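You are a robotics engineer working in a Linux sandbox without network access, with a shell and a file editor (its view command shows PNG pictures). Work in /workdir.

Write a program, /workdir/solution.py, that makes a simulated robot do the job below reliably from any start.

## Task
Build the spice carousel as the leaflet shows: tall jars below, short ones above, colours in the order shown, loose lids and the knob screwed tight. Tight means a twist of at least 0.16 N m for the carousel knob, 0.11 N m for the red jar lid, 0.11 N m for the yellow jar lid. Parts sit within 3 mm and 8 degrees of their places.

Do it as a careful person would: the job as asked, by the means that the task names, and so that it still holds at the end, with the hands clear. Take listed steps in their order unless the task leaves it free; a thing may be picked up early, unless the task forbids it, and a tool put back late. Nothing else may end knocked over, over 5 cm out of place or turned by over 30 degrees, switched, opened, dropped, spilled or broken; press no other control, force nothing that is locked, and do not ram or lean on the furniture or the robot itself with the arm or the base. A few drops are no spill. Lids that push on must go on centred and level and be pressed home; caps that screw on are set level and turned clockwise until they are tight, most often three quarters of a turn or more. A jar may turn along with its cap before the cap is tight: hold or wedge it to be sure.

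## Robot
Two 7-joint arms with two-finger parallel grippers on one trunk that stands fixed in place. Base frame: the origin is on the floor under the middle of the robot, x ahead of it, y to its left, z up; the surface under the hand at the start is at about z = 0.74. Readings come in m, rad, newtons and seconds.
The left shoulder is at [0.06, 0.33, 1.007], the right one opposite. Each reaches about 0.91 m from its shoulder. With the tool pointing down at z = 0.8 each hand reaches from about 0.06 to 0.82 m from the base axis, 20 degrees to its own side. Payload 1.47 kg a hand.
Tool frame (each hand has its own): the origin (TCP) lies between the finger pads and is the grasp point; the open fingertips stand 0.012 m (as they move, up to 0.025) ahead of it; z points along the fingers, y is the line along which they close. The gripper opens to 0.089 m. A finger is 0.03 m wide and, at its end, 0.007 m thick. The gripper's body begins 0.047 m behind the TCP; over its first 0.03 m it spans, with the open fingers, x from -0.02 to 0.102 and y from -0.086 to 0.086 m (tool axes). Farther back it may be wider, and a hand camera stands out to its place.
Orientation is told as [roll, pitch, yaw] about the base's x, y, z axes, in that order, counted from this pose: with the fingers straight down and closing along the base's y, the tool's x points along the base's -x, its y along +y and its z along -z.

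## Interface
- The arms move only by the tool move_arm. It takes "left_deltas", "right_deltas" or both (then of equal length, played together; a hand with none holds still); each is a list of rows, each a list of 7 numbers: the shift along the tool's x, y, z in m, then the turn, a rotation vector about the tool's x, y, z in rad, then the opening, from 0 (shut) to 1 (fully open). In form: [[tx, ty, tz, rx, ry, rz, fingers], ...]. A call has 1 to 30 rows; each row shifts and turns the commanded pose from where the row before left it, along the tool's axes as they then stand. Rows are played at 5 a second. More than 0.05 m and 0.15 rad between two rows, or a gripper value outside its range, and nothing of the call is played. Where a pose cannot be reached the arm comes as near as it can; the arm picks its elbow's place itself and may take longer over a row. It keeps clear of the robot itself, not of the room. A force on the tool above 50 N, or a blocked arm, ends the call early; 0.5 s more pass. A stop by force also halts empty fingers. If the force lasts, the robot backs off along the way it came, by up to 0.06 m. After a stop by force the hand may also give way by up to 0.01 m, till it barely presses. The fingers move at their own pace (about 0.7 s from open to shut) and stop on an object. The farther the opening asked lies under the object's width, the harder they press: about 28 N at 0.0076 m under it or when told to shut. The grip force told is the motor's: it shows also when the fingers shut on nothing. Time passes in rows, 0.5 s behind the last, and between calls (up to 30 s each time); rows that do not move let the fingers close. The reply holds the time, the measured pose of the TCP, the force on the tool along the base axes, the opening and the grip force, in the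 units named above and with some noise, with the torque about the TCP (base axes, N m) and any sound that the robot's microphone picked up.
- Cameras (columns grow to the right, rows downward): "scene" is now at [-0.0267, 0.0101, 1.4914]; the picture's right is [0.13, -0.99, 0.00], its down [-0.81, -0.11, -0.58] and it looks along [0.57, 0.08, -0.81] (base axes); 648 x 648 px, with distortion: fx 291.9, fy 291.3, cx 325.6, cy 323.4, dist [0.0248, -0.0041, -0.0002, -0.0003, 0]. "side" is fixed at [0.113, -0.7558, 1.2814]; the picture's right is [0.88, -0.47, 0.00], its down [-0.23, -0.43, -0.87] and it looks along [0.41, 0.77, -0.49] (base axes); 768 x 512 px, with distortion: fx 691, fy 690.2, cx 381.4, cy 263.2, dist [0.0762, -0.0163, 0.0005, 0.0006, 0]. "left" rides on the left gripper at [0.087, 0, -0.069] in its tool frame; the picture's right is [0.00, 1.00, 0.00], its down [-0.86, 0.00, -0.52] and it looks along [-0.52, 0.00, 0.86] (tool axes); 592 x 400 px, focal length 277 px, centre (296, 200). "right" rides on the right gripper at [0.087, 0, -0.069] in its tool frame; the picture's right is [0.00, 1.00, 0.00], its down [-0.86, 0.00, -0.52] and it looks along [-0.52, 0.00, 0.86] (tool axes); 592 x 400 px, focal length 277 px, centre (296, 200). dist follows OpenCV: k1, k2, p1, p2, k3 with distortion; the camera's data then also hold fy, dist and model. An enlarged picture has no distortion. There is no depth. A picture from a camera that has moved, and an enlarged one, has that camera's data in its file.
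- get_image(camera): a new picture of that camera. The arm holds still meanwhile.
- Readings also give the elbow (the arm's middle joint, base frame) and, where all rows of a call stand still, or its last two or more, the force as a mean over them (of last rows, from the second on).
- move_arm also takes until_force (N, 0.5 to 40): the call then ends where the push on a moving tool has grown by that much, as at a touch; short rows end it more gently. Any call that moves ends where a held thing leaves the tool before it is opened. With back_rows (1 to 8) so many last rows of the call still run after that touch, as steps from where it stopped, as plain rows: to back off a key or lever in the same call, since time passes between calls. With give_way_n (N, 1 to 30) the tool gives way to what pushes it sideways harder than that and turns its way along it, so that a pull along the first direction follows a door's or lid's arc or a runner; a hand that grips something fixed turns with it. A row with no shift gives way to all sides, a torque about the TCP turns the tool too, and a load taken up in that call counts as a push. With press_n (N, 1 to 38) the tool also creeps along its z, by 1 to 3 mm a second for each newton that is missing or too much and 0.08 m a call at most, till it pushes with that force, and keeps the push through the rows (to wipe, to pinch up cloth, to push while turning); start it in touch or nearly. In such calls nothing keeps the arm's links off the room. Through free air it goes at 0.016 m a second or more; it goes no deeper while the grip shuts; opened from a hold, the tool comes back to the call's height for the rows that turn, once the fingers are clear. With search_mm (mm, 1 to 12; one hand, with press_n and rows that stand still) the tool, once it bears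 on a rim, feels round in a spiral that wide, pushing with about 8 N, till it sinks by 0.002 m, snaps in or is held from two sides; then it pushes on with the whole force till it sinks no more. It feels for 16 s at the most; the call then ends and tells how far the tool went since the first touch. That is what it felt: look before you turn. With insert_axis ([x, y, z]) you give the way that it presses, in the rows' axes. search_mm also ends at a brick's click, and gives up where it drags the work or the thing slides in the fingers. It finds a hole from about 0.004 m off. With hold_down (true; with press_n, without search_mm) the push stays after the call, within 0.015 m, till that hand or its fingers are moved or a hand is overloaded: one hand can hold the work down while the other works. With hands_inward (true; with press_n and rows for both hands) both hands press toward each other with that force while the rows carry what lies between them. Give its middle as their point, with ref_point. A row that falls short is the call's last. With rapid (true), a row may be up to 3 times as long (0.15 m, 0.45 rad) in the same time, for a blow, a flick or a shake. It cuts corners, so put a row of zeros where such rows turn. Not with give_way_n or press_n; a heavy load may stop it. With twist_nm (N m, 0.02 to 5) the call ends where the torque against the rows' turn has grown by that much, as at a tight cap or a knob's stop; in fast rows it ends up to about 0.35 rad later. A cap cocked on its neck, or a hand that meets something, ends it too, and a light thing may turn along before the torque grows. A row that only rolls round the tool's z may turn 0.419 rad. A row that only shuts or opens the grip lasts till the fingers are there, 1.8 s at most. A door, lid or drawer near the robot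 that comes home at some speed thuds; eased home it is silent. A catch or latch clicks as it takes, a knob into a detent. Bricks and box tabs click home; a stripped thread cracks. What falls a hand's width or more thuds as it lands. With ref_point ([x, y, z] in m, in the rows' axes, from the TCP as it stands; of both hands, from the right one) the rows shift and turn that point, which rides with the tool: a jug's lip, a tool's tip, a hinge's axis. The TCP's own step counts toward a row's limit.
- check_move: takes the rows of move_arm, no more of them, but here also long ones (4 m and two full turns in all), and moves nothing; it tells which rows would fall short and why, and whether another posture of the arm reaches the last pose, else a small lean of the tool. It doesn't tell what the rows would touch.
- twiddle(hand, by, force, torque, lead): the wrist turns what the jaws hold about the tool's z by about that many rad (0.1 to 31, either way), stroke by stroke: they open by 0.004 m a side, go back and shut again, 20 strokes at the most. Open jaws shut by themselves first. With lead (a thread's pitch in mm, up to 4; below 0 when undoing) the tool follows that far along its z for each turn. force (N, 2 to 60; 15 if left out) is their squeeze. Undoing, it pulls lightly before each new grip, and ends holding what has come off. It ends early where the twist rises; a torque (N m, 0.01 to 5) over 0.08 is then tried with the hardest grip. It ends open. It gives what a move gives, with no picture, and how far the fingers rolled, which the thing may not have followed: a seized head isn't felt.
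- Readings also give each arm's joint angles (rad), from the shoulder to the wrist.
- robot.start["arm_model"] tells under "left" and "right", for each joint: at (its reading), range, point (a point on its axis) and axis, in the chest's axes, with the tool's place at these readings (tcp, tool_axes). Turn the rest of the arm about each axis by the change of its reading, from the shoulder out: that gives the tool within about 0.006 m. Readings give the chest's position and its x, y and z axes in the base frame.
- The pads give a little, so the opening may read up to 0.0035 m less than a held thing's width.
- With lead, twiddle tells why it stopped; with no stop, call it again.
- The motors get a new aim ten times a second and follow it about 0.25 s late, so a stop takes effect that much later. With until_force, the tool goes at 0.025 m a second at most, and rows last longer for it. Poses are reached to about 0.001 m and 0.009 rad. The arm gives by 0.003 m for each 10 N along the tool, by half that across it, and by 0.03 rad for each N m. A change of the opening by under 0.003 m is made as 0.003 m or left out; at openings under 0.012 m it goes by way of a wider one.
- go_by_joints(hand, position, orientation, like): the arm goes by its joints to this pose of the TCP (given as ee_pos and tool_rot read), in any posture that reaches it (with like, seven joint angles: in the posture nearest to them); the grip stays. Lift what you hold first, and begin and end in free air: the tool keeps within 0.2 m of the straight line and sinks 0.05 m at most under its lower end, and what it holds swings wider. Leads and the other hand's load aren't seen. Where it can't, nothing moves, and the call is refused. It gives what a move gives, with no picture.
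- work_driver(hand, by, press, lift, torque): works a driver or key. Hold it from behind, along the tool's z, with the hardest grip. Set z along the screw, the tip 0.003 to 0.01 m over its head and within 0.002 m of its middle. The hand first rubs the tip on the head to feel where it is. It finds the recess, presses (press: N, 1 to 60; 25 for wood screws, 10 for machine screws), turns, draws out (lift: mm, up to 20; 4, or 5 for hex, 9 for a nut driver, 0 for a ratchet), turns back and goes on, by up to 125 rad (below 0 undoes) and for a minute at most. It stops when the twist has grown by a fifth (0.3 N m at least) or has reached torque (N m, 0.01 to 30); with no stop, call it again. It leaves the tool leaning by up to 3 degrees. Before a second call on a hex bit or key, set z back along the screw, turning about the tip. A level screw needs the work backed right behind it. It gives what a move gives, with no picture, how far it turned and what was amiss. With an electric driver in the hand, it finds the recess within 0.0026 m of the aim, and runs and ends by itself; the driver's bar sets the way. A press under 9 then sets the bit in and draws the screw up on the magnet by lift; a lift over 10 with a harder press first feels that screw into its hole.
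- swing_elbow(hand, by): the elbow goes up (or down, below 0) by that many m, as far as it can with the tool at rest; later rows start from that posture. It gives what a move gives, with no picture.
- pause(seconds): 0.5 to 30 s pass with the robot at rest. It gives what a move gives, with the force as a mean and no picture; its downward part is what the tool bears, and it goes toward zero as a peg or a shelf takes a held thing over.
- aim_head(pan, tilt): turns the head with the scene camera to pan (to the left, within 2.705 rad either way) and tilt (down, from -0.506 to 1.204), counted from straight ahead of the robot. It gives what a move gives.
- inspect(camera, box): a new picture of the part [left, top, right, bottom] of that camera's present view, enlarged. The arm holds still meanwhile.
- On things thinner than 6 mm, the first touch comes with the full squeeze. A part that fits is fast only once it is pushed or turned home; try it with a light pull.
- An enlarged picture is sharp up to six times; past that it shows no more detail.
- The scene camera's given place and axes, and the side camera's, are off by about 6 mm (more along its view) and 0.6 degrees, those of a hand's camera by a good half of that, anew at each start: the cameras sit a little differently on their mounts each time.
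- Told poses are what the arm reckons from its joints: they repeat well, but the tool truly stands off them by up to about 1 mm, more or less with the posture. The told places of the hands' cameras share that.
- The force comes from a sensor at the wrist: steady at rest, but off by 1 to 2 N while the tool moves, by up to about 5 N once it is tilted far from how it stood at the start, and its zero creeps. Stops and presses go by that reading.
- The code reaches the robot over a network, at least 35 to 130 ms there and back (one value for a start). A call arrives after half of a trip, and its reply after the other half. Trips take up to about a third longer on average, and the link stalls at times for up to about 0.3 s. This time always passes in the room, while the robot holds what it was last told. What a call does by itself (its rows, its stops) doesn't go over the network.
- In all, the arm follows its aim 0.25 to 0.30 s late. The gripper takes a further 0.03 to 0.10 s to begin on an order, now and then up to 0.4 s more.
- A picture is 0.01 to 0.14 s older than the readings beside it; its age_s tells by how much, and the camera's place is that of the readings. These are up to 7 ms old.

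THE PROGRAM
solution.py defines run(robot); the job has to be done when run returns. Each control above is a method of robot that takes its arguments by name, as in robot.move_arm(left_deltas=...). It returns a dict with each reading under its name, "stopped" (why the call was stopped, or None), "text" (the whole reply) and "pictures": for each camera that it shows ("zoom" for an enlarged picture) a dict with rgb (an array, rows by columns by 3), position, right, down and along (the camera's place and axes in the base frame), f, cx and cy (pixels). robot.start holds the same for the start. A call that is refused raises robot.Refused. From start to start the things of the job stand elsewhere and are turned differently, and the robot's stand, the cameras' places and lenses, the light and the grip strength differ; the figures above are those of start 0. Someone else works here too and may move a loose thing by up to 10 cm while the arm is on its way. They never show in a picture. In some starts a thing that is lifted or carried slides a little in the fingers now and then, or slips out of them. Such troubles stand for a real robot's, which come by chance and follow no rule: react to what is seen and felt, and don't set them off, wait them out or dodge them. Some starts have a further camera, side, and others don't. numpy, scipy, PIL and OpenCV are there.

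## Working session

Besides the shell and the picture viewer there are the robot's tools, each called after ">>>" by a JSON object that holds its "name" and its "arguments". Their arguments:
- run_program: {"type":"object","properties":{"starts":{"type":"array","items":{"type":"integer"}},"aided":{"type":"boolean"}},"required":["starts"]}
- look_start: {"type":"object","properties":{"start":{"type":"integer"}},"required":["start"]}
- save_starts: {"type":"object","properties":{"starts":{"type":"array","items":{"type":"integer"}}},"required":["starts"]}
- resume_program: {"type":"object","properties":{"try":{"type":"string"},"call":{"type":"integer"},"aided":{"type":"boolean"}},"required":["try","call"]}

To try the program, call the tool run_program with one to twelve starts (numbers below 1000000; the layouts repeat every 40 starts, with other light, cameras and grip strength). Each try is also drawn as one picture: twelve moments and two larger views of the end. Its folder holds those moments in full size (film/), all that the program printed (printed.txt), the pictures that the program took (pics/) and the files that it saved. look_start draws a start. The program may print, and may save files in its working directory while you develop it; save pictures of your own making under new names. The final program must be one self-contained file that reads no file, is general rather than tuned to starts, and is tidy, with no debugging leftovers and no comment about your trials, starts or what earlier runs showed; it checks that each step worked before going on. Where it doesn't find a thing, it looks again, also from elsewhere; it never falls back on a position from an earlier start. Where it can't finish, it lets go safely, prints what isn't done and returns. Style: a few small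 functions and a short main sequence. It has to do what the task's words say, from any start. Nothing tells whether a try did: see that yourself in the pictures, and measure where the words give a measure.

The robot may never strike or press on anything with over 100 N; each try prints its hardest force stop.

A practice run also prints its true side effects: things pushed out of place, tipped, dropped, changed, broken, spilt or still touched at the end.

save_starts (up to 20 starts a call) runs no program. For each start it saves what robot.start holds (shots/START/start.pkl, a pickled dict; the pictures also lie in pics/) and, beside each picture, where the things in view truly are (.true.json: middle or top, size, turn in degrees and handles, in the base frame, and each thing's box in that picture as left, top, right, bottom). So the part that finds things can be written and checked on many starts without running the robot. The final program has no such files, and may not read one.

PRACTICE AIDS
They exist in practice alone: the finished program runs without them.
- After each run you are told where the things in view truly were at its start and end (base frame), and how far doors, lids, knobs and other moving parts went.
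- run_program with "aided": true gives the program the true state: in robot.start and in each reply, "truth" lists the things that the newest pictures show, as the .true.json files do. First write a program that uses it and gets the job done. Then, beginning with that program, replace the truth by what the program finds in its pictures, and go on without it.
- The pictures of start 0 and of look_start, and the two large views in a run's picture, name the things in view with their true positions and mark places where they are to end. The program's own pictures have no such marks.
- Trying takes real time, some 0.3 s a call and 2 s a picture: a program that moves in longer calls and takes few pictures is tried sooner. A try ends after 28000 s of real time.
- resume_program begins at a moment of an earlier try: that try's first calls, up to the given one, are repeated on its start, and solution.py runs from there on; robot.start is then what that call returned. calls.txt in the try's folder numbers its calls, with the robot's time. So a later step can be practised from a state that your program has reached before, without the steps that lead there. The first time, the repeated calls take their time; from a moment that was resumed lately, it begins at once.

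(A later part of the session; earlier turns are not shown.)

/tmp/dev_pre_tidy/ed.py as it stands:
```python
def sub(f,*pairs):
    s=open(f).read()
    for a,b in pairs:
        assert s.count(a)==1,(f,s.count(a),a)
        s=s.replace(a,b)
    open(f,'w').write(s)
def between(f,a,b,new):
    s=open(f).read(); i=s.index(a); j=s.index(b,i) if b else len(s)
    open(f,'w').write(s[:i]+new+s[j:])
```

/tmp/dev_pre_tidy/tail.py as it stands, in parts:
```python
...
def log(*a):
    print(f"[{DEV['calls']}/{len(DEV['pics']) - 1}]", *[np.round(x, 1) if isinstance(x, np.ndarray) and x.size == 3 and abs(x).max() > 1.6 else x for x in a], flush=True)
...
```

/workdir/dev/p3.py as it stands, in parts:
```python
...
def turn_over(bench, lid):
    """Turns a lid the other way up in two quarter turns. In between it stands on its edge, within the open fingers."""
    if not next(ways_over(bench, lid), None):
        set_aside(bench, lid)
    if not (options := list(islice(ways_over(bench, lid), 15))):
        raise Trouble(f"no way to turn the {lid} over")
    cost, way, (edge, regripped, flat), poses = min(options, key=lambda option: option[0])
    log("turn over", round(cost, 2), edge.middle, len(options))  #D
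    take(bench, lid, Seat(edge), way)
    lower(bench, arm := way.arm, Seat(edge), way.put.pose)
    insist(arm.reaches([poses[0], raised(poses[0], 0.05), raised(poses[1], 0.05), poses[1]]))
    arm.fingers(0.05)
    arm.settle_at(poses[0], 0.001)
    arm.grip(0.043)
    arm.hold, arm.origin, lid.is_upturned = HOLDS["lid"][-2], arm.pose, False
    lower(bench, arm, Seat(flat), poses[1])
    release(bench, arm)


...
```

```bash
cd /workdir/dev; cat mk.sh; ls
```

```text
#!/bin/bash
# mk.sh dev [tail] | final
cd /workdir/dev
if [ "$1" = final ]; then
  for f in p1.py p2.py p3.py p4.py; do grep -v '#D$' $f; [ $f != p4.py ] && printf '\n\n'; done > ../solution.py
else
  for f in p1.py p2.py p3.py p4.py tail.py $2; do cat $f; printf '\n\n'; done > ../solution.py
fi
python3 -m py_compile ../solution.py && wc -l ../solution.py; rm -rf ../__pycache__
a.png
b.png
ba.py
base.py
cam212.pkl
chili.pkl
cov.py
cov2.py
cov3.py
cr.py
d1.py
d2.py
d3.py
d3c.py
d4.py
d4c.py
d5.py
d6.py
d7.py
d8.py
d9.py
e1.py
e10.py
e13.py
e14.py
e15.py
e16.py
e17.py
e18.py
e19.py
e2.py
e20.py
e21.py
e22.py
e23.py
e24.py
e25.py
e26.py
e27.py
e28.py
e29.py
e3.py
e30.py
e31.py
e32.py
e33.py
e34.py
e4.py
e40.py
e41.py
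e42.py
e43.py
e44.py
e45.py
e5.py
e6.py
e7.py
e8.py
e9.py
ed.py
ef.py
ends.py
exp.py
f1.py
f2.py
f3.py
fin.py
final_b.py
final_c.py
final_d.py
final_e.py
h1.py
h2.py
h3.py
h4.py
h5.py
hm.py
j.py
k.py
k2.py
keep_b
keep_c
keep_d
keep_e
last.sh
lay0.pkl
lay13.pkl
lay14.pkl
lay24.pkl
lay29.pkl
lay3.pkl
lay31.pkl
lay33.pkl
lay34.pkl
lay36.pkl
lay4.pkl
leaf0.pkl
leaf13.pkl
leaf14.pkl
leaf24.pkl
leaf29.pkl
leaf3.pkl
leaf31.pkl
leaf33.pkl
leaf34.pkl
leaf36.pkl
leaf4.pkl
lg.sh
lib.py
lids.pkl
lidtab.py
lint.py
lying.pkl
lying.py
m.py
m0.png
m1.png
m2.png
m3.png
mk.sh
mk193.py
mkexp.sh
mont.py
mount0.pkl
mount13.pkl
mount14.pkl
mount24.pkl
mount29.pkl
mount3.pkl
mount33.pkl
mount34.pkl
mount36.pkl
o1.txt
o2.txt
off.py
off_c.py
p1.py
p2.py
p3.py
p4.py
q.py
r1.py
res.sh
resume_tail.py
s1.py
sl.py
sl2.py
sq.py
st1.py
st2.py
st3.py
sum.sh
t.py
t1.py
t2.py
t3.py
tail.py
v.py
x.py
x0.npy
x1.py
x_drop.py
x_flip.py
x_flip2.py
x_now.py
xh.py
```

```bash
cd /workdir/dev; python3 - <<'E'
from ed import sub
sub('p3.py',("""    cost, way, (edge, regripped, flat), poses = min(options, key=lambda option: option[0])
    log("turn over", round(cost, 2), edge.middle, len(options))  #D
""","""    _, way, (edge, _, flat), poses = min(options, key=lambda option: option[0])
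"""))
E
./mk.sh final; python3 lint.py; cp ../solution.py final_f.py; diff final_e.py final_f.py
```

```text
1823 ../solution.py
attrs stored never loaded set()
unused top run
[(37, 'fit'), (27, 'lower'), (26, 'take'), (26, 'leaflet_steps'), (26, 'add_jar'), (25, 'steady'), (24, 'search'), (24, 'crews'), (23, 'turn_tray'), (23, 'screw_lid'), (22, 'attempt'), (21, 'screw_knob')] 181
long lines []
317 samples.append(np.log(view.sample(view.image, view.project(seen)[None])[0] / view.camera.mat))
354 gx, gy = (cv2.Sobel(cv2.log(image + 15), -1, *d, scale=0.125) for d in ((0, 1), (1, 0)))
1768 print(f"Trouble: {trouble}")
1817 return print(f"Not done: nothing is built, since {trouble}")
1823 print("Not done:", ", ".join(dict.fromkeys(name for name, *_ in steps)))
104c104
<         self.riders, self.turned, self.was_missed = [], 0.0, False
---
>         self.riders, self.turned, self.was_missed, self.is_upturned = [], 0.0, False, False
138a139,141
>     def centred_on(self, spot):
>         return self.moved(self.p + np.r_[spot[:2] - self.middle[:2], 0], self.R)
> 
328a332,338
> def shows_hollow(lid, view):
>     """Whether a lid lies open side up, in which case it is much darker within its rim than on it."""
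>     rings = lid.middle + lid.shape.height / 2 * UP + np.multiply.outer([0.0165, 0.02], level(np.arange(0, 6.28, 0.17)))
>     within, rim = view.sample(view.image, view.project(rings)).mean(2)
>     return np.median(within / rim) < 0.8
> 
> 
989c999,1000
<         return raised(pose, max(max(t.at(t.shape.height)[2] for t in self.built) + 0.065 - lowest, 0))
---
>         pose = raised(pose, max(max(t.at(t.shape.height)[2] for t in self.built) + 0.065 - lowest, 0))
>         return shifted(pose, unit(out) * 1.5 * min(arm.slack(pose) - 0.01, 0))
1222c1233
<         stop = Seat(pose.moved(pose.p + np.r_[spot - pose.middle[:2], 0], pose.R))
---
>         stop = Seat(pose.centred_on(spot))
1299a1311,1313
>     if thing.kind == "lid" and thing.tilt < 0.3 and shows_hollow(thing, views[-1]) != thing.is_upturned:
>         bench.plan, thing.is_upturned = None, not thing.is_upturned
>         raise Replan
1361a1376,1405
> def ways_over(bench, lid):
>     """Ways to stand a lid on its edge at a free spot, with the two poses of the hand that lay it down from there."""
>     obstacles, second = bench.obstacles(without=[lid]), HOLDS["lid"][-2]
>     for spot, heading in product(free_spots(bench, lid, ()), (0, 0.5, -0.5, 1.0, -1.0)):
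>         stages = [resting(lid, tilt, heading).centred_on(spot) for tilt in (np.pi / 2, -np.pi / 2, 0)]
>         poses = [second.tool(stage, 0) for stage in stages[1:]]
>         for way in ways(bench, lid, Seat(stages[0]))[:6]:
>             cost = way.cost + sum(obstacles.judge(way.arm, [pose, raised(pose, 0.06)], 0.05)[0] for pose in poses)
>             if way.hold is not second and cost < 1.5:
>                 yield cost, way, stages, poses
> 
> 
> def turn_over(bench, lid):
>     """Turns a lid the other way up in two quarter turns. In between it stands on its edge, within the open fingers."""
>     if not next(ways_over(bench, lid), None):
>         set_aside(bench, lid)
>     if not (options := list(islice(ways_over(bench, lid), 15))):
>         raise Trouble(f"no way to turn the {lid} over")
>     _, way, (edge, _, flat), poses = min(options, key=lambda option: option[0])
>     take(bench, lid, Seat(edge), way)
>     lower(bench, arm := way.arm, Seat(edge), way.put.pose)
>     insist(arm.reaches([poses[0], raised(poses[0], 0.05), raised(poses[1], 0.05), poses[1]]))
>     arm.fingers(0.05)
>     arm.settle_at(poses[0], 0.001)
>     arm.grip(0.043)
>     arm.hold, arm.origin, lid.is_upturned = HOLDS["lid"][-2], arm.pose, False
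>     lower(bench, arm, Seat(flat), poses[1])
>     release(bench, arm)
> 
> 
1515a1560,1561
>     if lid.is_upturned and lid.tilt < 0.3:
>         turn_over(bench, lid)
```

>>> {"name": "run_program", "arguments": {"starts": [221,222,223,224,225,226,227,228,229,230,231,232]}}

```text
start 221: the program ran to its end; ended at 1778 s after 1173 calls; force stops 0; side effects: none; picture: runs/078_start221/film.png
truly, at the start (base frame, m): carousel foot middle [0.64, 0.007, 0.831], turned -92.0 degrees; glide ring middle [0.578, 0.349, 0.75], turned 104.0 degrees; spacer sleeve middle [0.408, 0.032, 0.781], turned -6.0 degrees; carousel tray middle [0.657, 0.222, 0.761], turned -92.0 degrees; paprika jar middle [0.515, 0.167, 0.787], turned -117.0 degrees; cumin jar middle [0.488, 0.411, 0.787], turned 172.0 degrees; oregano jar middle [0.643, 0.356, 0.788], turned -110.0 degrees; salt jar middle [0.428, 0.399, 0.788], turned 88.0 degrees; pepper jar middle [0.411, 0.173, 0.788], turned -48.0 degrees; garlic jar middle [0.393, 0.29, 0.788], turned 121.0 degrees; carousel tray middle [0.643, -0.208, 0.761], turned -92.0 degrees; chili jar middle [0.504, -0.189, 0.772], turned 93.0 degrees; turmeric jar middle [0.56, -0.395, 0.773], turned 163.0 degrees; coriander jar middle [0.402, -0.173, 0.773], turned 42.0 degrees; thyme jar middle [0.464, -0.411, 0.773], turned -15.0 degrees; cloves jar middle [0.378, -0.264, 0.773], turned 128.0 degrees
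truly, at the end (base frame, m): carousel foot middle [0.64, 0.007, 0.831], turned -92.0 degrees; glide ring middle [0.641, 0.008, 0.768], turned -142.0 degrees; spacer sleeve middle [0.64, 0.007, 0.837], turned -48.0 degrees; carousel tray middle [0.641, 0.007, 0.787], turned 177.0 degrees; paprika jar middle [0.589, -0.019, 0.818], turned -71.0 degrees; cumin jar middle [0.637, -0.05, 0.818], turned -153.0 degrees; oregano jar middle [0.69, -0.024, 0.819], turned 46.0 degrees; salt jar middle [0.692, 0.034, 0.819], turned -44.0 degrees; pepper jar middle [0.644, 0.066, 0.819], turned -119.0 degrees; garlic jar middle [0.592, 0.038, 0.819], turned 113.0 degrees; carousel tray middle [0.64, 0.008, 0.887], turned 58.0 degrees; chili jar middle [0.589, -0.02, 0.903], turned 99.0 degrees; turmeric jar middle [0.638, -0.05, 0.904], turned -103.0 degrees; coriander jar middle [0.691, -0.023, 0.904], turned -178.0 degrees; thyme jar middle [0.691, 0.035, 0.904], turned -158.0 degrees; cloves jar middle [0.643, 0.065, 0.904], turned 44.0 degrees

start 222: the program ran to its end; ended at 1979 s after 1301 calls; force stops 0; side effects: none; picture: runs/078_start222/film.png
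truly, at the start (base frame, m): carousel foot middle [0.643, -0.02, 0.831], turned -5.0 degrees; glide ring middle [0.496, -0.094, 0.75], turned 122.0 degrees; spacer sleeve middle [0.375, -0.135, 0.781], turned 87.0 degrees; carousel tray middle [0.658, 0.186, 0.761], turned 20.0 degrees; paprika jar middle [0.581, 0.341, 0.787], turned 85.0 degrees; cumin jar middle [0.5, 0.22, 0.787], turned 99.0 degrees; oregano jar middle [0.38, 0.042, 0.788], turned -126.0 degrees; salt jar middle [0.395, 0.23, 0.788], turned -131.0 degrees; pepper jar middle [0.482, 0.153, 0.788], turned -9.0 degrees; garlic jar middle [0.404, 0.323, 0.788], turned 102.0 degrees; carousel tray middle [0.657, -0.263, 0.761], turned -87.0 degrees; chili jar middle [0.506, -0.247, 0.772], turned -89.0 degrees; turmeric jar middle [0.416, -0.384, 0.773], turned -81.0 degrees; coriander jar middle [0.512, -0.176, 0.773], turned -114.0 degrees; thyme jar middle [0.602, -0.444, 0.773], turned 1.0 degrees; cloves jar middle [0.444, -0.289, 0.773], turned 175.0 degrees
truly, at the end (base frame, m): carousel foot middle [0.673, -0.077, 0.831], turned -3.0 degrees; glide ring middle [0.672, -0.077, 0.768], turned -60.0 degrees; spacer sleeve middle [0.672, -0.077, 0.837], turned 88.0 degrees; carousel tray middle [0.672, -0.076, 0.787], turned -61.0 degrees; paprika jar middle [0.622, -0.046, 0.818], turned 77.0 degrees; cumin jar middle [0.622, -0.105, 0.818], turned 161.0 degrees; oregano jar middle [0.67, -0.134, 0.819], turned -78.0 degrees; salt jar middle [0.722, -0.106, 0.819], turned 40.0 degrees; pepper jar middle [0.724, -0.049, 0.819], turned -139.0 degrees; garlic jar middle [0.675, -0.018, 0.819], turned -7.0 degrees; carousel tray middle [0.673, -0.077, 0.887], turned -1.0 degrees; chili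 jar middle [0.624, -0.047, 0.903], turned -179.0 degrees; turmeric jar middle [0.623, -0.105, 0.904], turned -74.0 degrees; coriander jar middle [0.671, -0.134, 0.904], turned -33.0 degrees; thyme jar middle [0.723, -0.106, 0.904], turned 160.0 degrees; cloves jar middle [0.724, -0.048, 0.904], turned 18.0 degrees
Trouble: the wood foot isn't where it should be

start 223: the program ran to its end; ended at 2058 s after 1353 calls; force stops 0; side effects: none; picture: runs/078_start223/film.png
truly, at the start (base frame, m): carousel foot middle [0.801, 0.057, 0.831], turned 153.0 degrees; glide ring middle [0.659, 0.106, 0.75], turned -93.0 degrees; spacer sleeve middle [0.641, -0.24, 0.781], turned 60.0 degrees; carousel tray middle [0.807, 0.274, 0.761], turned -93.0 degrees; paprika jar middle [0.68, 0.384, 0.787], turned 41.0 degrees; cumin jar middle [0.58, 0.407, 0.787], turned -53.0 degrees; oregano jar middle [0.766, 0.41, 0.788], turned -174.0 degrees; salt jar middle [0.717, 0.477, 0.788], turned -73.0 degrees; pepper jar middle [0.573, 0.282, 0.788], turned 38.0 degrees; garlic jar middle [0.679, 0.277, 0.788], turned 49.0 degrees; carousel tray middle [0.779, -0.264, 0.761], turned -103.0 degrees; chili jar middle [0.647, -0.134, 0.772], turned 92.0 degrees; turmeric jar middle [0.56, -0.104, 0.773], turned 81.0 degrees; coriander jar middle [0.553, -0.216, 0.773], turned -97.0 degrees; thyme jar middle [0.639, -0.294, 0.773], turned 92.0 degrees; cloves jar middle [0.601, 0.089, 0.773], turned 84.0 degrees
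truly, at the end (base frame, m): carousel foot middle [0.801, 0.057, 0.831], turned 153.0 degrees; glide ring middle [0.802, 0.057, 0.768], turned -162.0 degrees; spacer sleeve middle [0.802, 0.057, 0.837], turned 36.0 degrees; carousel tray middle [0.802, 0.057, 0.787], turned 103.0 degrees; paprika jar middle [0.746, 0.045, 0.818], turned 43.0 degrees; cumin jar middle [0.785, 0.001, 0.818], turned 12.0 degrees; oregano jar middle [0.842, 0.014, 0.819], turned -47.0 degrees; salt jar middle [0.859, 0.071, 0.819], turned 114.0 degrees; pepper jar middle [0.818, 0.112, 0.819], turned -60.0 degrees; garlic jar middle [0.762, 0.099, 0.819], turned 9.0 degrees; carousel tray middle [0.801, 0.057, 0.887], turned -17.0 degrees; chili jar middle [0.743, 0.045, 0.903], turned 83.0 degrees; turmeric jar middle [0.785, 0.002, 0.904], turned 133.0 degrees; coriander jar middle [0.84, 0.016, 0.904], turned -22.0 degrees; thyme jar middle [0.857, 0.071, 0.904], turned -84.0 degrees; cloves jar middle [0.816, 0.113, 0.904], turned 1.0 degrees

start 224: the program ran to its end; ended at 1873 s after 1236 calls; force stops 0; side effects: none; picture: runs/078_start224/film.png
truly, at the start (base frame, m): carousel foot middle [0.735, 0.112, 0.831], turned -90.0 degrees; glide ring middle [0.593, 0.231, 0.75], turned -113.0 degrees; spacer sleeve middle [0.829, -0.082, 0.781], turned -81.0 degrees; carousel tray middle [0.746, 0.315, 0.761], turned -177.0 degrees; paprika jar middle [0.614, 0.367, 0.787], turned 163.0 degrees; cumin jar middle [0.526, 0.095, 0.787], turned 72.0 degrees; oregano jar middle [0.667, 0.449, 0.788], turned 84.0 degrees; salt jar middle [0.546, 0.527, 0.788], turned 89.0 degrees; pepper jar middle [0.644, 0.619, 0.761], turned 176.0 degrees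; garlic jar middle [0.533, 0.363, 0.788], turned -30.0 degrees; carousel tray middle [0.759, -0.22, 0.761], turned -171.0 degrees; chili jar middle [0.607, -0.089, 0.772], turned 95.0 degrees; turmeric jar middle [0.488, -0.235, 0.773], turned 113.0 degrees; coriander jar middle [0.544, 0.022, 0.773], turned -133.0 degrees; thyme jar middle [0.619, -0.295, 0.773], turned 56.0 degrees; cloves jar middle [0.485, -0.132, 0.773], turned -136.0 degrees
truly, at the end (base frame, m): carousel foot middle [0.735, 0.112, 0.831], turned -90.0 degrees; glide ring middle [0.736, 0.112, 0.768], turned 99.0 degrees; spacer sleeve middle [0.736, 0.112, 0.837], turned -101.0 degrees; carousel tray middle [0.735, 0.112, 0.787], turned -15.0 degrees; paprika jar middle [0.679, 0.097, 0.818], turned -162.0 degrees; cumin jar middle [0.72, 0.055, 0.818], turned 168.0 degrees; oregano jar middle [0.777, 0.07, 0.819], turned -133.0 degrees; salt jar middle [0.79, 0.126, 0.819], turned -96.0 degrees; pepper jar middle [0.751, 0.167, 0.819], turned -178.0 degrees; garlic jar middle [0.694, 0.154, 0.819], turned -54.0 degrees; carousel tray middle [0.736, 0.112, 0.887], turned -13.0 degrees; chili jar middle [0.681, 0.096, 0.903], turned 87.0 degrees; turmeric jar middle [0.722, 0.055, 0.904], turned 165.0 degrees; coriander jar middle [0.779, 0.072, 0.904], turned 3.0 degrees; thyme jar middle [0.792, 0.128, 0.904], turned -137.0 degrees; cloves jar middle [0.749, 0.168, 0.904], turned 100.0 degrees

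start 225: the program ran to its end; ended at 1960 s after 1195 calls; force stops 0; side effects: none; picture: runs/078_start225/film.png
truly, at the start (base frame, m): carousel foot middle [0.696, -0.076, 0.831], turned -92.0 degrees; glide ring middle [0.706, 0.256, 0.75], turned 178.0 degrees; spacer sleeve middle [0.519, -0.144, 0.781], turned 150.0 degrees; carousel tray middle [0.711, 0.139, 0.761], turned -92.0 degrees; paprika jar middle [0.581, 0.178, 0.787], turned 58.0 degrees; cumin jar middle [0.439, -0.107, 0.787], turned 172.0 degrees; oregano jar middle [0.486, 0.32, 0.788], turned 21.0 degrees; salt jar middle [0.625, 0.324, 0.788], turned 12.0 degrees; pepper jar middle [0.482, 0.042, 0.788], turned 123.0 degrees; garlic jar middle [0.495, 0.113, 0.788], turned -6.0 degrees; carousel tray middle [0.7, -0.291, 0.761], turned -92.0 degrees; chili jar middle [0.631, -0.466, 0.772], turned -80.0 degrees; turmeric jar middle [0.47, -0.412, 0.773], turned -88.0 degrees; coriander jar middle [0.523, -0.266, 0.773], turned 22.0 degrees; thyme jar middle [0.555, -0.456, 0.773], turned 70.0 degrees; cloves jar middle [0.442, -0.286, 0.773], turned -145.0 degrees
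truly, at the end (base frame, m): carousel foot middle [0.696, -0.076, 0.831], turned -92.0 degrees; glide ring middle [0.696, -0.077, 0.768], turned -57.0 degrees; spacer sleeve middle [0.696, -0.076, 0.837], turned 147.0 degrees; carousel tray middle [0.696, -0.076, 0.787], turned 65.0 degrees; paprika jar middle [0.643, -0.052, 0.818], turned 60.0 degrees; cumin jar middle [0.648, -0.108, 0.818], turned 172.0 degrees; oregano jar middle [0.701, -0.135, 0.819], turned 142.0 degrees; salt jar middle [0.748, -0.101, 0.819], turned 175.0 degrees; pepper jar middle [0.743, -0.043, 0.819], turned -30.0 degrees; garlic jar middle [0.69, -0.018, 0.819], turned -87.0 degrees; carousel tray middle [0.697, -0.077, 0.887], turned 4.0 degrees; chili jar middle [0.646, -0.052, 0.903], turned -117.0 degrees; turmeric jar middle [0.649, -0.11, 0.904], turned -74.0 degrees; coriander jar middle [0.701, -0.135, 0.904], turned 123.0 degrees; thyme jar middle [0.749, -0.103, 0.904], turned -129.0 degrees; cloves jar middle [0.745, -0.046, 0.904], turned 63.0 degrees

start 226: the program ran to its end; ended at 2042 s after 1310 calls; force stops 0; side effects: none; picture: runs/078_start226/film.png
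truly, at the start (base frame, m): carousel foot middle [0.747, -0.101, 0.831], turned -90.0 degrees; glide ring middle [0.519, 0.044, 0.75], turned -70.0 degrees; spacer sleeve middle [0.627, -0.352, 0.781], turned -160.0 degrees; carousel tray middle [0.806, 0.131, 0.761], turned 157.0 degrees; paprika jar middle [0.625, 0.042, 0.787], turned 18.0 degrees; cumin jar middle [0.491, 0.236, 0.787], turned 128.0 degrees; oregano jar middle [0.555, 0.268, 0.788], turned 92.0 degrees; salt jar middle [0.658, 0.317, 0.788], turned 70.0 degrees; pepper jar middle [0.492, -0.235, 0.788], turned -93.0 degrees; garlic jar middle [0.571, 0.13, 0.788], turned -112.0 degrees; carousel tray middle [0.755, -0.316, 0.761], turned -90.0 degrees; chili jar middle [0.581, -0.259, 0.772], turned 114.0 degrees; turmeric jar middle [0.517, -0.439, 0.773], turned 177.0 degrees; coriander jar middle [0.606, -0.187, 0.773], turned -97.0 degrees; thyme jar middle [0.517, -0.504, 0.773], turned -109.0 degrees; cloves jar middle [0.71, -0.458, 0.773], turned 102.0 degrees
truly, at the end (base frame, m): carousel foot middle [0.746, -0.101, 0.831], turned -90.0 degrees; glide ring middle [0.746, -0.101, 0.768], turned 126.0 degrees; spacer sleeve middle [0.746, -0.102, 0.837], turned -169.0 degrees; carousel tray middle [0.747, -0.102, 0.787], turned -30.0 degrees; paprika jar middle [0.688, -0.103, 0.818], turned 62.0 degrees; cumin jar middle [0.717, -0.152, 0.818], turned -155.0 degrees; oregano jar middle [0.776, -0.153, 0.819], turned -111.0 degrees; salt jar middle [0.805, -0.102, 0.819], turned -102.0 degrees; pepper jar middle [0.776, -0.052, 0.819], turned 65.0 degrees; garlic jar middle [0.718, -0.051, 0.819], turned -120.0 degrees; carousel tray middle [0.746, -0.102, 0.887], turned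 32.0 degrees; chili jar middle [0.687, -0.105, 0.903], turned 110.0 degrees; turmeric jar middle [0.717, -0.154, 0.904], turned -114.0 degrees; coriander jar middle [0.776, -0.151, 0.904], turned 7.0 degrees; thyme jar middle [0.804, -0.101, 0.904], turned 79.0 degrees; cloves jar middle [0.773, -0.052, 0.904], turned 13.0 degrees
Trouble: the right hand closed to 0.0000 m, not on something 0.0430 m wide

start 227: the program ran to its end; ended at 2201 s after 1436 calls; force stops 0; side effects: none; picture: runs/078_start227/film.png
truly, at the start (base frame, m): carousel foot middle [0.784, -0.018, 0.831], turned -70.0 degrees; glide ring middle [0.511, 0.237, 0.75], turned 53.0 degrees; spacer sleeve middle [0.619, -0.033, 0.781], turned -1.0 degrees; carousel tray middle [0.831, 0.274, 0.761], turned 98.0 degrees; paprika jar middle [0.545, 0.424, 0.787], turned 164.0 degrees; cumin jar middle [0.582, 0.25, 0.787], turned 100.0 degrees; oregano jar middle [0.609, 0.334, 0.788], turned 17.0 degrees; salt jar middle [0.681, 0.354, 0.788], turned 4.0 degrees; pepper jar middle [0.618, 0.085, 0.788], turned -140.0 degrees; garlic jar middle [0.652, 0.266, 0.788], turned 35.0 degrees; carousel tray middle [0.777, -0.221, 0.761], turned -89.0 degrees; chili jar middle [0.529, -0.014, 0.772], turned -23.0 degrees; turmeric jar middle [0.587, -0.378, 0.773], turned -95.0 degrees; coriander jar middle [0.619, -0.133, 0.773], turned 104.0 degrees; thyme jar middle [0.684, -0.396, 0.773], turned 111.0 degrees; cloves jar middle [0.557, -0.248, 0.773], turned 133.0 degrees
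truly, at the end (base frame, m): carousel foot middle [0.784, -0.018, 0.831], turned -70.0 degrees; glide ring middle [0.785, -0.018, 0.768], turned -148.0 degrees; spacer sleeve middle [0.784, -0.018, 0.837], turned -22.0 degrees; carousel tray middle [0.785, -0.018, 0.787], turned -51.0 degrees; paprika jar middle [0.73, 0.001, 0.818], turned 138.0 degrees; cumin jar middle [0.74, -0.054, 0.818], turned 143.0 degrees; oregano jar middle [0.793, -0.075, 0.819], turned 129.0 degrees; salt jar middle [0.839, -0.038, 0.819], turned 169.0 degrees; pepper jar middle [0.83, 0.018, 0.819], turned 74.0 degrees; garlic jar middle [0.776, 0.039, 0.819], turned -38.0 degrees; carousel tray middle [0.784, -0.019, 0.887], turned 72.0 degrees; chili jar middle [0.729, -0.001, 0.903], turned -30.0 degrees; turmeric jar middle [0.742, -0.059, 0.904], turned -57.0 degrees; coriander jar middle [0.796, -0.076, 0.904], turned -177.0 degrees; thyme jar middle [0.84, -0.038, 0.904], turned -81.0 degrees; cloves jar middle [0.828, 0.02, 0.904], turned -13.0 degrees
Trouble: the red lid doesn't go on to its seat
Trouble: the right arm falls short

start 228: the program ran to its end; ended at 2406 s after 1525 calls; force stops 0; side effects: none; picture: runs/078_start228/film.png
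truly, at the start (base frame, m): carousel foot middle [0.774, -0.008, 0.831], turned -90.0 degrees; glide ring middle [0.644, 0.032, 0.75], turned -90.0 degrees; spacer sleeve middle [0.625, 0.092, 0.781], turned -157.0 degrees; carousel tray middle [0.855, 0.205, 0.761], turned 130.0 degrees; paprika jar middle [0.639, 0.339, 0.787], turned 95.0 degrees; cumin jar middle [0.651, 0.15, 0.787], turned -161.0 degrees; oregano jar middle [0.562, 0.37, 0.788], turned 20.0 degrees; salt jar middle [0.739, 0.388, 0.788], turned 20.0 degrees; pepper jar middle [0.54, 0.145, 0.788], turned -132.0 degrees; garlic jar middle [0.529, 0.242, 0.788], turned -170.0 degrees; carousel tray middle [0.785, -0.222, 0.761], turned -90.0 degrees; chili jar middle [0.577, -0.311, 0.772], turned -178.0 degrees; turmeric jar middle [0.573, -0.245, 0.773], turned -160.0 degrees; coriander jar middle [0.53, -0.153, 0.773], turned 117.0 degrees; thyme jar middle [0.677, -0.398, 0.773], turned -35.0 degrees; cloves jar middle [0.657, -0.285, 0.773], turned 118.0 degrees
truly, at the end (base frame, m): carousel foot middle [0.775, -0.008, 0.831], turned -90.0 degrees; glide ring middle [0.775, -0.007, 0.768], turned 53.0 degrees; spacer sleeve middle [0.775, -0.007, 0.837], turned -173.0 degrees; carousel tray middle [0.775, -0.008, 0.787], turned -105.0 degrees; paprika jar middle [0.719, 0.008, 0.818], turned 87.0 degrees; cumin jar middle [0.735, -0.048, 0.818], turned -94.0 degrees; oregano jar middle [0.791, -0.064, 0.819], turned 117.0 degrees; salt jar middle [0.831, -0.023, 0.819], turned -167.0 degrees; pepper jar middle [0.816, 0.032, 0.819], turned 66.0 degrees; garlic jar middle [0.761, 0.049, 0.819], turned 125.0 degrees; carousel tray middle [0.775, -0.008, 0.887], turned 134.0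 degrees; chili jar middle [0.72, 0.008, 0.903], turned 155.0 degrees; turmeric jar middle [0.734, -0.049, 0.904], turned -127.0 degrees; coriander jar middle [0.79, -0.065, 0.904], turned -164.0 degrees; thyme jar middle [0.831, -0.025, 0.904], turned 134.0 degrees; cloves jar middle [0.817, 0.032, 0.904], turned -27.0 degrees
Trouble: the left arm was stopped: stopped in row 11 (left hand): the held thing left the tool; the commanded pose is now the measured one

start 229: the program ran to its end; ended at 2260 s after 1445 calls; force stops 0; side effects: none; picture: runs/078_start229/film.png
truly, at the start (base frame, m): carousel foot middle [0.693, -0.004, 0.831], turned -90.0 degrees; glide ring middle [0.536, 0.069, 0.75], turned 106.0 degrees; spacer sleeve middle [0.711, -0.342, 0.781], turned -159.0 degrees; carousel tray middle [0.785, 0.219, 0.761], turned -56.0 degrees; paprika jar middle [0.606, 0.135, 0.787], turned -159.0 degrees; cumin jar middle [0.568, 0.208, 0.787], turned -42.0 degrees; oregano jar middle [0.567, 0.501, 0.761], turned 164.0 degrees; salt jar middle [0.527, 0.363, 0.788], turned 6.0 degrees; pepper jar middle [0.474, 0.101, 0.788], turned -81.0 degrees; garlic jar middle [0.441, 0.262, 0.788], turned 65.0 degrees; carousel tray middle [0.702, -0.219, 0.761], turned -90.0 degrees; chili jar middle [0.57, -0.197, 0.772], turned -146.0 degrees; turmeric jar middle [0.655, -0.376, 0.773], turned 92.0 degrees; coriander jar middle [0.562, -0.123, 0.773], turned -117.0 degrees; thyme jar middle [0.508, -0.451, 0.771], turned 36.0 degrees; cloves jar middle [0.465, -0.208, 0.773], turned 9.0 degrees
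truly, at the end (base frame, m): carousel foot middle [0.693, -0.004, 0.831], turned -91.0 degrees; glide ring middle [0.693, -0.004, 0.768], turned -131.0 degrees; spacer sleeve middle [0.693, -0.005, 0.837], turned -54.0 degrees; carousel tray middle [0.694, -0.004, 0.787], turned 152.0 degrees; paprika jar middle [0.635, -0.005, 0.818], turned -108.0 degrees; cumin jar middle [0.666, -0.054, 0.818], turned 50.0 degrees; oregano jar middle [0.723, -0.054, 0.819], turned -145.0 degrees; salt jar middle [0.752, -0.003, 0.819], turned 178.0 degrees; pepper jar middle [0.722, 0.047, 0.819], turned -174.0 degrees; garlic jar middle [0.664, 0.046, 0.819], turned 49.0 degrees; carousel tray middle [0.694, -0.005, 0.887], turned 29.0 degrees; chili jar middle [0.637, -0.004, 0.903], turned 159.0 degrees; turmeric jar middle [0.665, -0.055, 0.904], turned 147.0 degrees; coriander jar middle [0.721, -0.056, 0.904], turned -22.0 degrees; thyme jar middle [0.752, -0.004, 0.904], turned -141.0 degrees; cloves jar middle [0.723, 0.046, 0.904], turned -130.0 degrees
Trouble: the left arm was stopped: stopped in row 4 (left hand): the held thing left the tool; the commanded pose is now the measured one
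Trouble: the right arm was stopped: stopped in row 11 (right hand): the held thing left the tool; the commanded pose is now the measured one

start 230: the program ran to its end; ended at 1926 s after 1259 calls; force stops 0; side effects: none; picture: runs/078_start230/film.png
truly, at the start (base frame, m): carousel foot middle [0.735, 0.087, 0.831], turned -54.0 degrees; glide ring middle [0.592, 0.122, 0.75], turned -89.0 degrees; spacer sleeve middle [0.704, 0.237, 0.781], turned 87.0 degrees; carousel tray middle [0.767, 0.382, 0.761], turned 50.0 degrees; paprika jar middle [0.542, 0.409, 0.787], turned 154.0 degrees; cumin jar middle [0.49, 0.477, 0.787], turned 9.0 degrees; oregano jar middle [0.475, 0.388, 0.788], turned -179.0 degrees; salt jar middle [0.564, 0.519, 0.788], turned -27.0 degrees; pepper jar middle [0.58, 0.257, 0.788], turned 8.0 degrees; garlic jar middle [0.509, 0.321, 0.788], turned 133.0 degrees; carousel tray middle [0.736, -0.13, 0.761], turned -89.0 degrees; chili jar middle [0.524, -0.247, 0.772], turned 166.0 degrees; turmeric jar middle [0.591, -0.221, 0.773], turned 90.0 degrees; coriander jar middle [0.491, -0.154, 0.773], turned 75.0 degrees; thyme jar middle [0.615, -0.308, 0.773], turned -106.0 degrees; cloves jar middle [0.515, -0.318, 0.773], turned 80.0 degrees
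truly, at the end (base frame, m): carousel foot middle [0.734, 0.087, 0.831], turned -54.0 degrees; glide ring middle [0.734, 0.087, 0.768], turned -169.0 degrees; spacer sleeve middle [0.734, 0.087, 0.837], turned 106.0 degrees; carousel tray middle [0.734, 0.087, 0.787], turned -180.0 degrees; paprika jar middle [0.685, 0.059, 0.818], turned 173.0 degrees; cumin jar middle [0.734, 0.029, 0.818], turned 89.0 degrees; oregano jar middle [0.784, 0.059, 0.819], turned -65.0 degrees; salt jar middle [0.784, 0.117, 0.819], turned 163.0 degrees; pepper jar middle [0.734, 0.145, 0.819], turned -72.0 degrees; garlic jar middle [0.685, 0.115, 0.819], turned 98.0 degrees; carousel tray middle [0.735, 0.087, 0.887], turned 60.0 degrees; chili jar middle [0.686, 0.058, 0.903], turned 159.0 degrees; turmeric jar middle [0.734, 0.03, 0.904], turned 155.0 degrees; coriander jar middle [0.784, 0.057, 0.904], turned -135.0 degrees; thyme jar middle [0.785, 0.116, 0.904], turned 100.0 degrees; cloves jar middle [0.735, 0.145, 0.904], turned -16.0 degrees

start 231: the program ran to its end; ended at 2257 s after 1439 calls; force stops 0; side effects: none; picture: runs/078_start231/film.png
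truly, at the start (base frame, m): carousel foot middle [0.671, 0.001, 0.831], turned -91.0 degrees; glide ring middle [0.542, 0.043, 0.75], turned -91.0 degrees; spacer sleeve middle [0.557, -0.311, 0.781], turned 119.0 degrees; carousel tray middle [0.745, 0.199, 0.761], turned -5.0 degrees; paprika jar middle [0.451, 0.241, 0.787], turned 26.0 degrees; cumin jar middle [0.545, 0.317, 0.787], turned -35.0 degrees; oregano jar middle [0.653, 0.391, 0.788], turned -142.0 degrees; salt jar middle [0.461, 0.365, 0.788], turned -136.0 degrees; pepper jar middle [0.577, 0.513, 0.761], turned -6.0 degrees; garlic jar middle [0.54, 0.19, 0.788], turned 178.0 degrees; carousel tray middle [0.679, -0.214, 0.761], turned -91.0 degrees; chili jar middle [0.568, -0.368, 0.772], turned -99.0 degrees; turmeric jar middle [0.534, -0.237, 0.773], turned -138.0 degrees; coriander jar middle [0.54, -0.117, 0.773], turned -118.0 degrees; thyme jar middle [0.646, -0.344, 0.773], turned 118.0 degrees; cloves jar middle [0.417, -0.24, 0.773], turned -106.0 degrees
truly, at the end (base frame, m): carousel foot middle [0.671, 0.001, 0.831], turned -91.0 degrees; glide ring middle [0.671, 0.002, 0.768], turned 174.0 degrees; spacer sleeve middle [0.671, 0.002, 0.837], turned 60.0 degrees; carousel tray middle [0.672, 0.001, 0.787], turned 130.0 degrees; paprika jar middle [0.617, 0.021, 0.818], turned 25.0 degrees; cumin jar middle [0.628, -0.037, 0.818], turned 7.0 degrees; oregano jar middle [0.682, -0.056, 0.819], turned -49.0 degrees; salt jar middle [0.726, -0.019, 0.819], turned 16.0 degrees; pepper jar middle [0.716, 0.039, 0.819], turned 13.0 degrees; garlic jar middle [0.661, 0.058, 0.819], turned 104.0 degrees; carousel tray middle [0.671, 0.002, 0.887], turned -110.0 degrees; chili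 jar middle [0.618, 0.022, 0.903], turned -83.0 degrees; turmeric jar middle [0.627, -0.036, 0.904], turned 163.0 degrees; coriander jar middle [0.682, -0.056, 0.904], turned -37.0 degrees; thyme jar middle [0.726, -0.018, 0.904], turned -46.0 degrees; cloves jar middle [0.715, 0.039, 0.904], turned 110.0 degrees
Trouble: the yellow short jar doesn't go on to its seat

start 232: the program ran to its end; ended at 1894 s after 1193 calls; force stops 0; side effects: none; picture: runs/078_start232/film.png
truly, at the start (base frame, m): carousel foot middle [0.691, -0.043, 0.831], turned -87.0 degrees; glide ring middle [0.475, 0.026, 0.75], turned -67.0 degrees; spacer sleeve middle [0.537, -0.092, 0.781], turned 148.0 degrees; carousel tray middle [0.69, 0.173, 0.761], turned -87.0 degrees; paprika jar middle [0.531, 0.233, 0.787], turned 169.0 degrees; cumin jar middle [0.536, 0.126, 0.787], turned 4.0 degrees; oregano jar middle [0.625, 0.348, 0.788], turned -29.0 degrees; salt jar middle [0.54, 0.342, 0.788], turned 108.0 degrees; pepper jar middle [0.433, 0.118, 0.788], turned 86.0 degrees; garlic jar middle [0.466, 0.345, 0.788], turned 40.0 degrees; carousel tray middle [0.719, -0.275, 0.761], turned 91.0 degrees; chili jar middle [0.572, -0.249, 0.772], turned 98.0 degrees; turmeric jar middle [0.459, -0.375, 0.773], turned 69.0 degrees; coriander jar middle [0.568, -0.169, 0.773], turned -114.0 degrees; thyme jar middle [0.639, -0.434, 0.773], turned 157.0 degrees; cloves jar middle [0.474, -0.286, 0.773], turned 180.0 degrees
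truly, at the end (base frame, m): carousel foot middle [0.692, -0.043, 0.831], turned -87.0 degrees; glide ring middle [0.692, -0.042, 0.768], turned 120.0 degrees; spacer sleeve middle [0.692, -0.042, 0.837], turned -170.0 degrees; carousel tray middle [0.692, -0.043, 0.787], turned 124.0 degrees; paprika jar middle [0.639, -0.017, 0.818], turned 168.0 degrees; cumin jar middle [0.644, -0.075, 0.818], turned 58.0 degrees; oregano jar middle [0.695, -0.1, 0.819], turned 38.0 degrees; salt jar middle [0.743, -0.067, 0.819], turned -89.0 degrees; pepper jar middle [0.741, -0.01, 0.819], turned -83.0 degrees; garlic jar middle [0.688, 0.015, 0.819], turned -39.0 degrees; carousel tray middle [0.692, -0.043, 0.887], turned 2.0 degrees; chili jar middle [0.641, -0.016, 0.903], turned 48.0 degrees; turmeric jar middle [0.643, -0.074, 0.904], turned 109.0 degrees; coriander jar middle [0.694, -0.101, 0.904], turned -51.0 degrees; thyme jar middle [0.744, -0.07, 0.904], turned -75.0 degrees; cloves jar middle [0.741, -0.012, 0.904], turned -5.0 degrees
```

```bash
cd /workdir/dev; cmp final_f.py ../solution.py && echo same; cat ends.py; python3 ends.py 078; for d in ../runs/078_*; do echo "== $d"; cat $d/printed.txt; done; ls ../runs/078_start221
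```

```text
same
import sys,glob,cv2,numpy as np,os
ims=[]
for d in sorted(glob.glob(f'/workdir/runs/{sys.argv[1]}_start*')):
    f=sorted(glob.glob(d+'/pics/*.png'),key=lambda f:int(os.path.basename(f).split('_')[0]))[-1]
    im=cv2.resize(cv2.imread(f)[0:330,130:462],(310,308),interpolation=cv2.INTER_AREA); cv2.putText(im,d[-3:],(3,14),0,.5,(255,255,255)); ims.append(im)
while len(ims)%4: ims.append(ims[0]*0)
cv2.imwrite('/workdir/a.png',np.vstack([np.hstack(ims[i:i+4]) for i in range(0,len(ims),4)]))
== ../runs/078_start221
== ../runs/078_start222
Trouble: the wood foot isn't where it should be
== ../runs/078_start223
== ../runs/078_start224
== ../runs/078_start225
== ../runs/078_start226
Trouble: the right hand closed to 0.0000 m, not on something 0.0430 m wide
== ../runs/078_start227
Trouble: the red lid doesn't go on to its seat
Trouble: the right arm falls short
== ../runs/078_start228
Trouble: the left arm was stopped: stopped in row 11 (left hand): the held thing left the tool; the commanded pose is now the measured one
== ../runs/078_start229
Trouble: the left arm was stopped: stopped in row 4 (left hand): the held thing left the tool; the commanded pose is now the measured one
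Trouble: the right arm was stopped: stopped in row 11 (right hand): the held thing left the tool; the commanded pose is now the measured one
== ../runs/078_start230
== ../runs/078_start231
Trouble: the yellow short jar doesn't go on to its seat
== ../runs/078_start232
calls.txt
film
film.png
pics
printed.txt
solution.py
```

View /workdir/a.png

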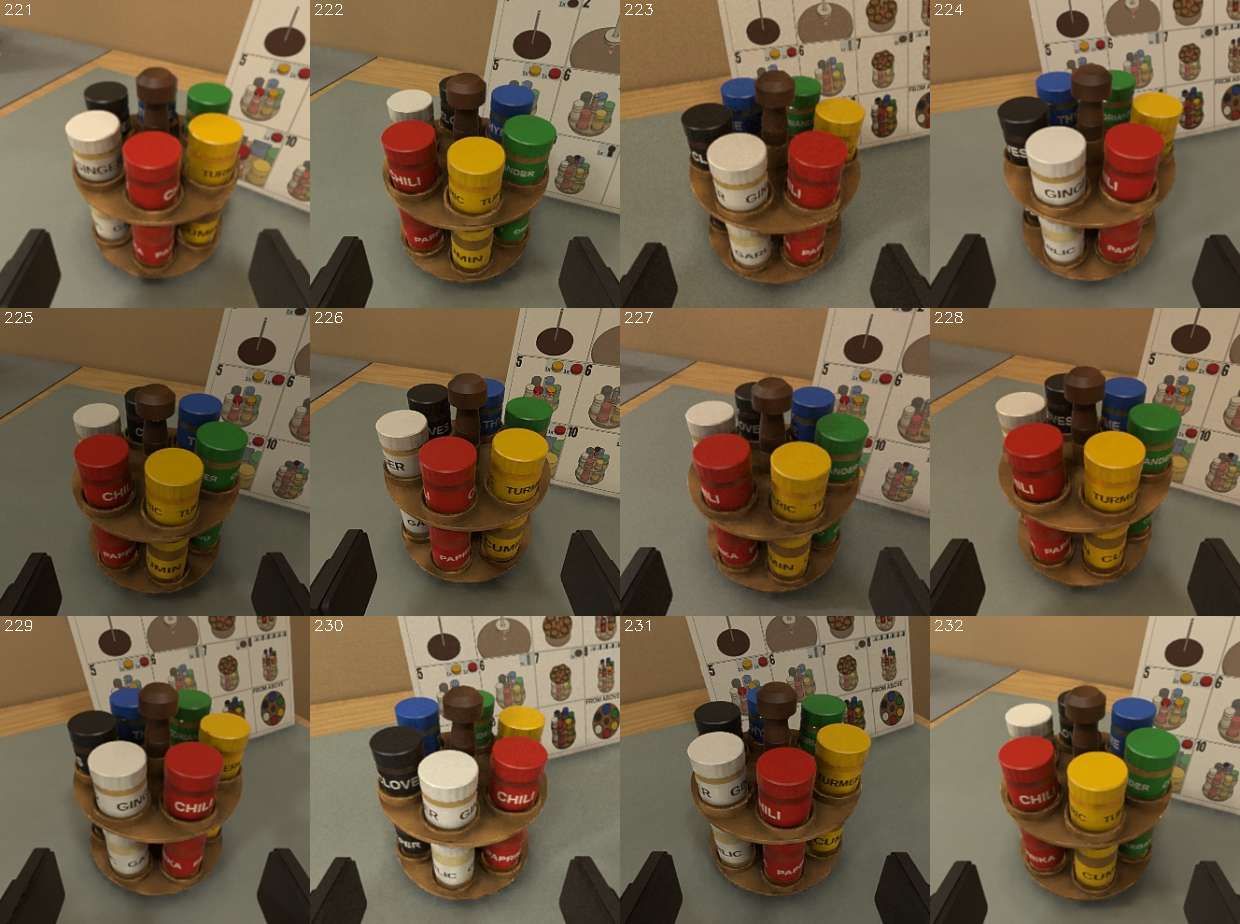

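```bash
cd /workdir/dev; head -c 1500 ../runs/078_start227/calls.txt; echo; grep -n "twist" ../runs/078_start227/calls.txt | head -20 | cut -c1-260; cat sq.py; sed -n '/^def twist/,/^def build/p' p4.py | head -170
```

```text
1 0.1 s get_image
2 0.1 s get_image
3 2.8 s move_arm
4 2.8 s get_image
5 5.4 s move_arm
6 5.5 s get_image
7 8.1 s move_arm
8 8.2 s get_image
9 10.9 s move_arm
10 10.9 s get_image
11 13.3 s move_arm
12 13.4 s get_image
13 15.8 s move_arm
14 15.8 s get_image
15 17.7 s move_arm
16 17.7 s get_image
17 19.5 s move_arm
18 19.6 s get_image
19 22.0 s move_arm
20 22.1 s get_image
21 24.5 s move_arm
22 24.5 s get_image
23 26.7 s move_arm
24 26.8 s get_image
25 29.0 s move_arm
26 29.1 s get_image
27 61.9 s go_by_joints
28 64.4 s go_by_joints
29 64.4 s check_move
30 67.3 s move_arm
31 67.4 s get_image
32 70.2 s move_arm
33 71.6 s go_by_joints
34 71.6 s check_move
35 74.2 s move_arm
36 74.2 s get_image
37 74.4 s check_move
38 77.2 s move_arm
39 78.2 s move_arm
40 79.3 s move_arm
41 80.3 s move_arm
42 81.8 s move_arm
43 82.8 s move_arm
44 83.0 s check_move
45 88.1 s move_arm
46 89.1 s move_arm
47 89.2 s get_image
48 91.0 s move_arm
49 92.3 s move_arm
50 93.3 s move_arm
51 99.8 s move_arm
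52 100.8 s move_arm
53 102.2 s move_arm
54 103.4 s move_arm
55 103.5 s get_image
56 106.7 s move_arm
57 109.4 s go_by_joints
58 109.5 s check_move
59 112.5 s move_arm
60 112.5 s get_image
61 115.4 s move_arm
62 116.8 s go_by_joints
63 116.8 s check_move
64 119.6 s move_arm
65 119.7 s get_image
66 119.9 s check_move
67 120.9 s move_arm
68 123.7 s move_arm
69 124.7 s move_arm
70 125.7 s move_arm
71 127.1 s move_arm
72 128.1 s move_arm
73 128.3 s check_move
74 132.5 s move_arm
75 133.5 s move_arm
76 133.6 s g
import sys
L=[l.split() for l in open(f'/workdir/runs/{sys.argv[1]}/calls.txt')]
ab={'get_image':'I','move_arm':'m','check_move':'c','go_by_joints':'J'}
s='';n=0
for l in L:
    k=ab.get(l[3],'?')
    if k=='I': n+=1; k=f'[{n-1}]'
    if int(l[0])%100==0: s+=f'\n{l[0]}: '
    s+=k
import re
s=re.sub(r'm{6,}',lambda m:f'm*{len(m[0])}',s); s=re.sub(r'(\[\d+\])(m\[\d+\]){9,}',lambda m:m[1]+'..sweep..'+m[2],s)
print(s)
```

```bash
cd /workdir/dev; grep -n "^def \|^class " p4.py; sed -n '/^def run/,$p' p4.py
```

```text
11:def sits_at(thing, place):
15:def install(bench, thing, seat, fall=0.0):
35:def thread_on(bench, part, height):
42:def make_room(bench):
52:def pocket(tray, jar):
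56:def ways_round(bench, tray, angle):
70:def turn_tray(bench, tray, angle, within):
96:def turn_to_face(tray, point, thing):
102:def add_jar(bench, tray, jars):
131:def put_back(bench):
136:def check_jars(bench):
144:def set_lid(bench, tray, jar, lid):
162:def stroke_start(arm, thing, start, width):
171:def stroke(arm, thing, angle, step, width, **options):
183:def screw(arm, thing, start, sweep, width):
205:def gather_crew(bench, tray, jar, lid):
220:def lid_on(jar, lid):
226:def steady(bench, crew, jar):
256:def screw_lid(bench, tray, jar, lid):
281:def align(bench, lower, upper):
296:def set_knob(bench, knob):
305:def screw_knob(bench, knob):
329:def let_go(bench):
341:def withdraw(bench):
348:def attempt(bench, step, *parts):
373:def kit():
381:def leaflet_steps(bench):
409:def run(robot):
def run(robot):
    bench = Bench(robot, Thing("foot", "wood"), kit())
    try:
        survey(bench)
    except Trouble as trouble:
        return print(f"Not done: nothing is built, since {trouble}")
    steps = leaflet_steps(bench)
    while steps and attempt(bench, *steps[0][1:]):
        steps.pop(0)
    withdraw(bench)
    if steps:
        print("Not done:", ", ".join(dict.fromkeys(name for name, *_ in steps)))
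```

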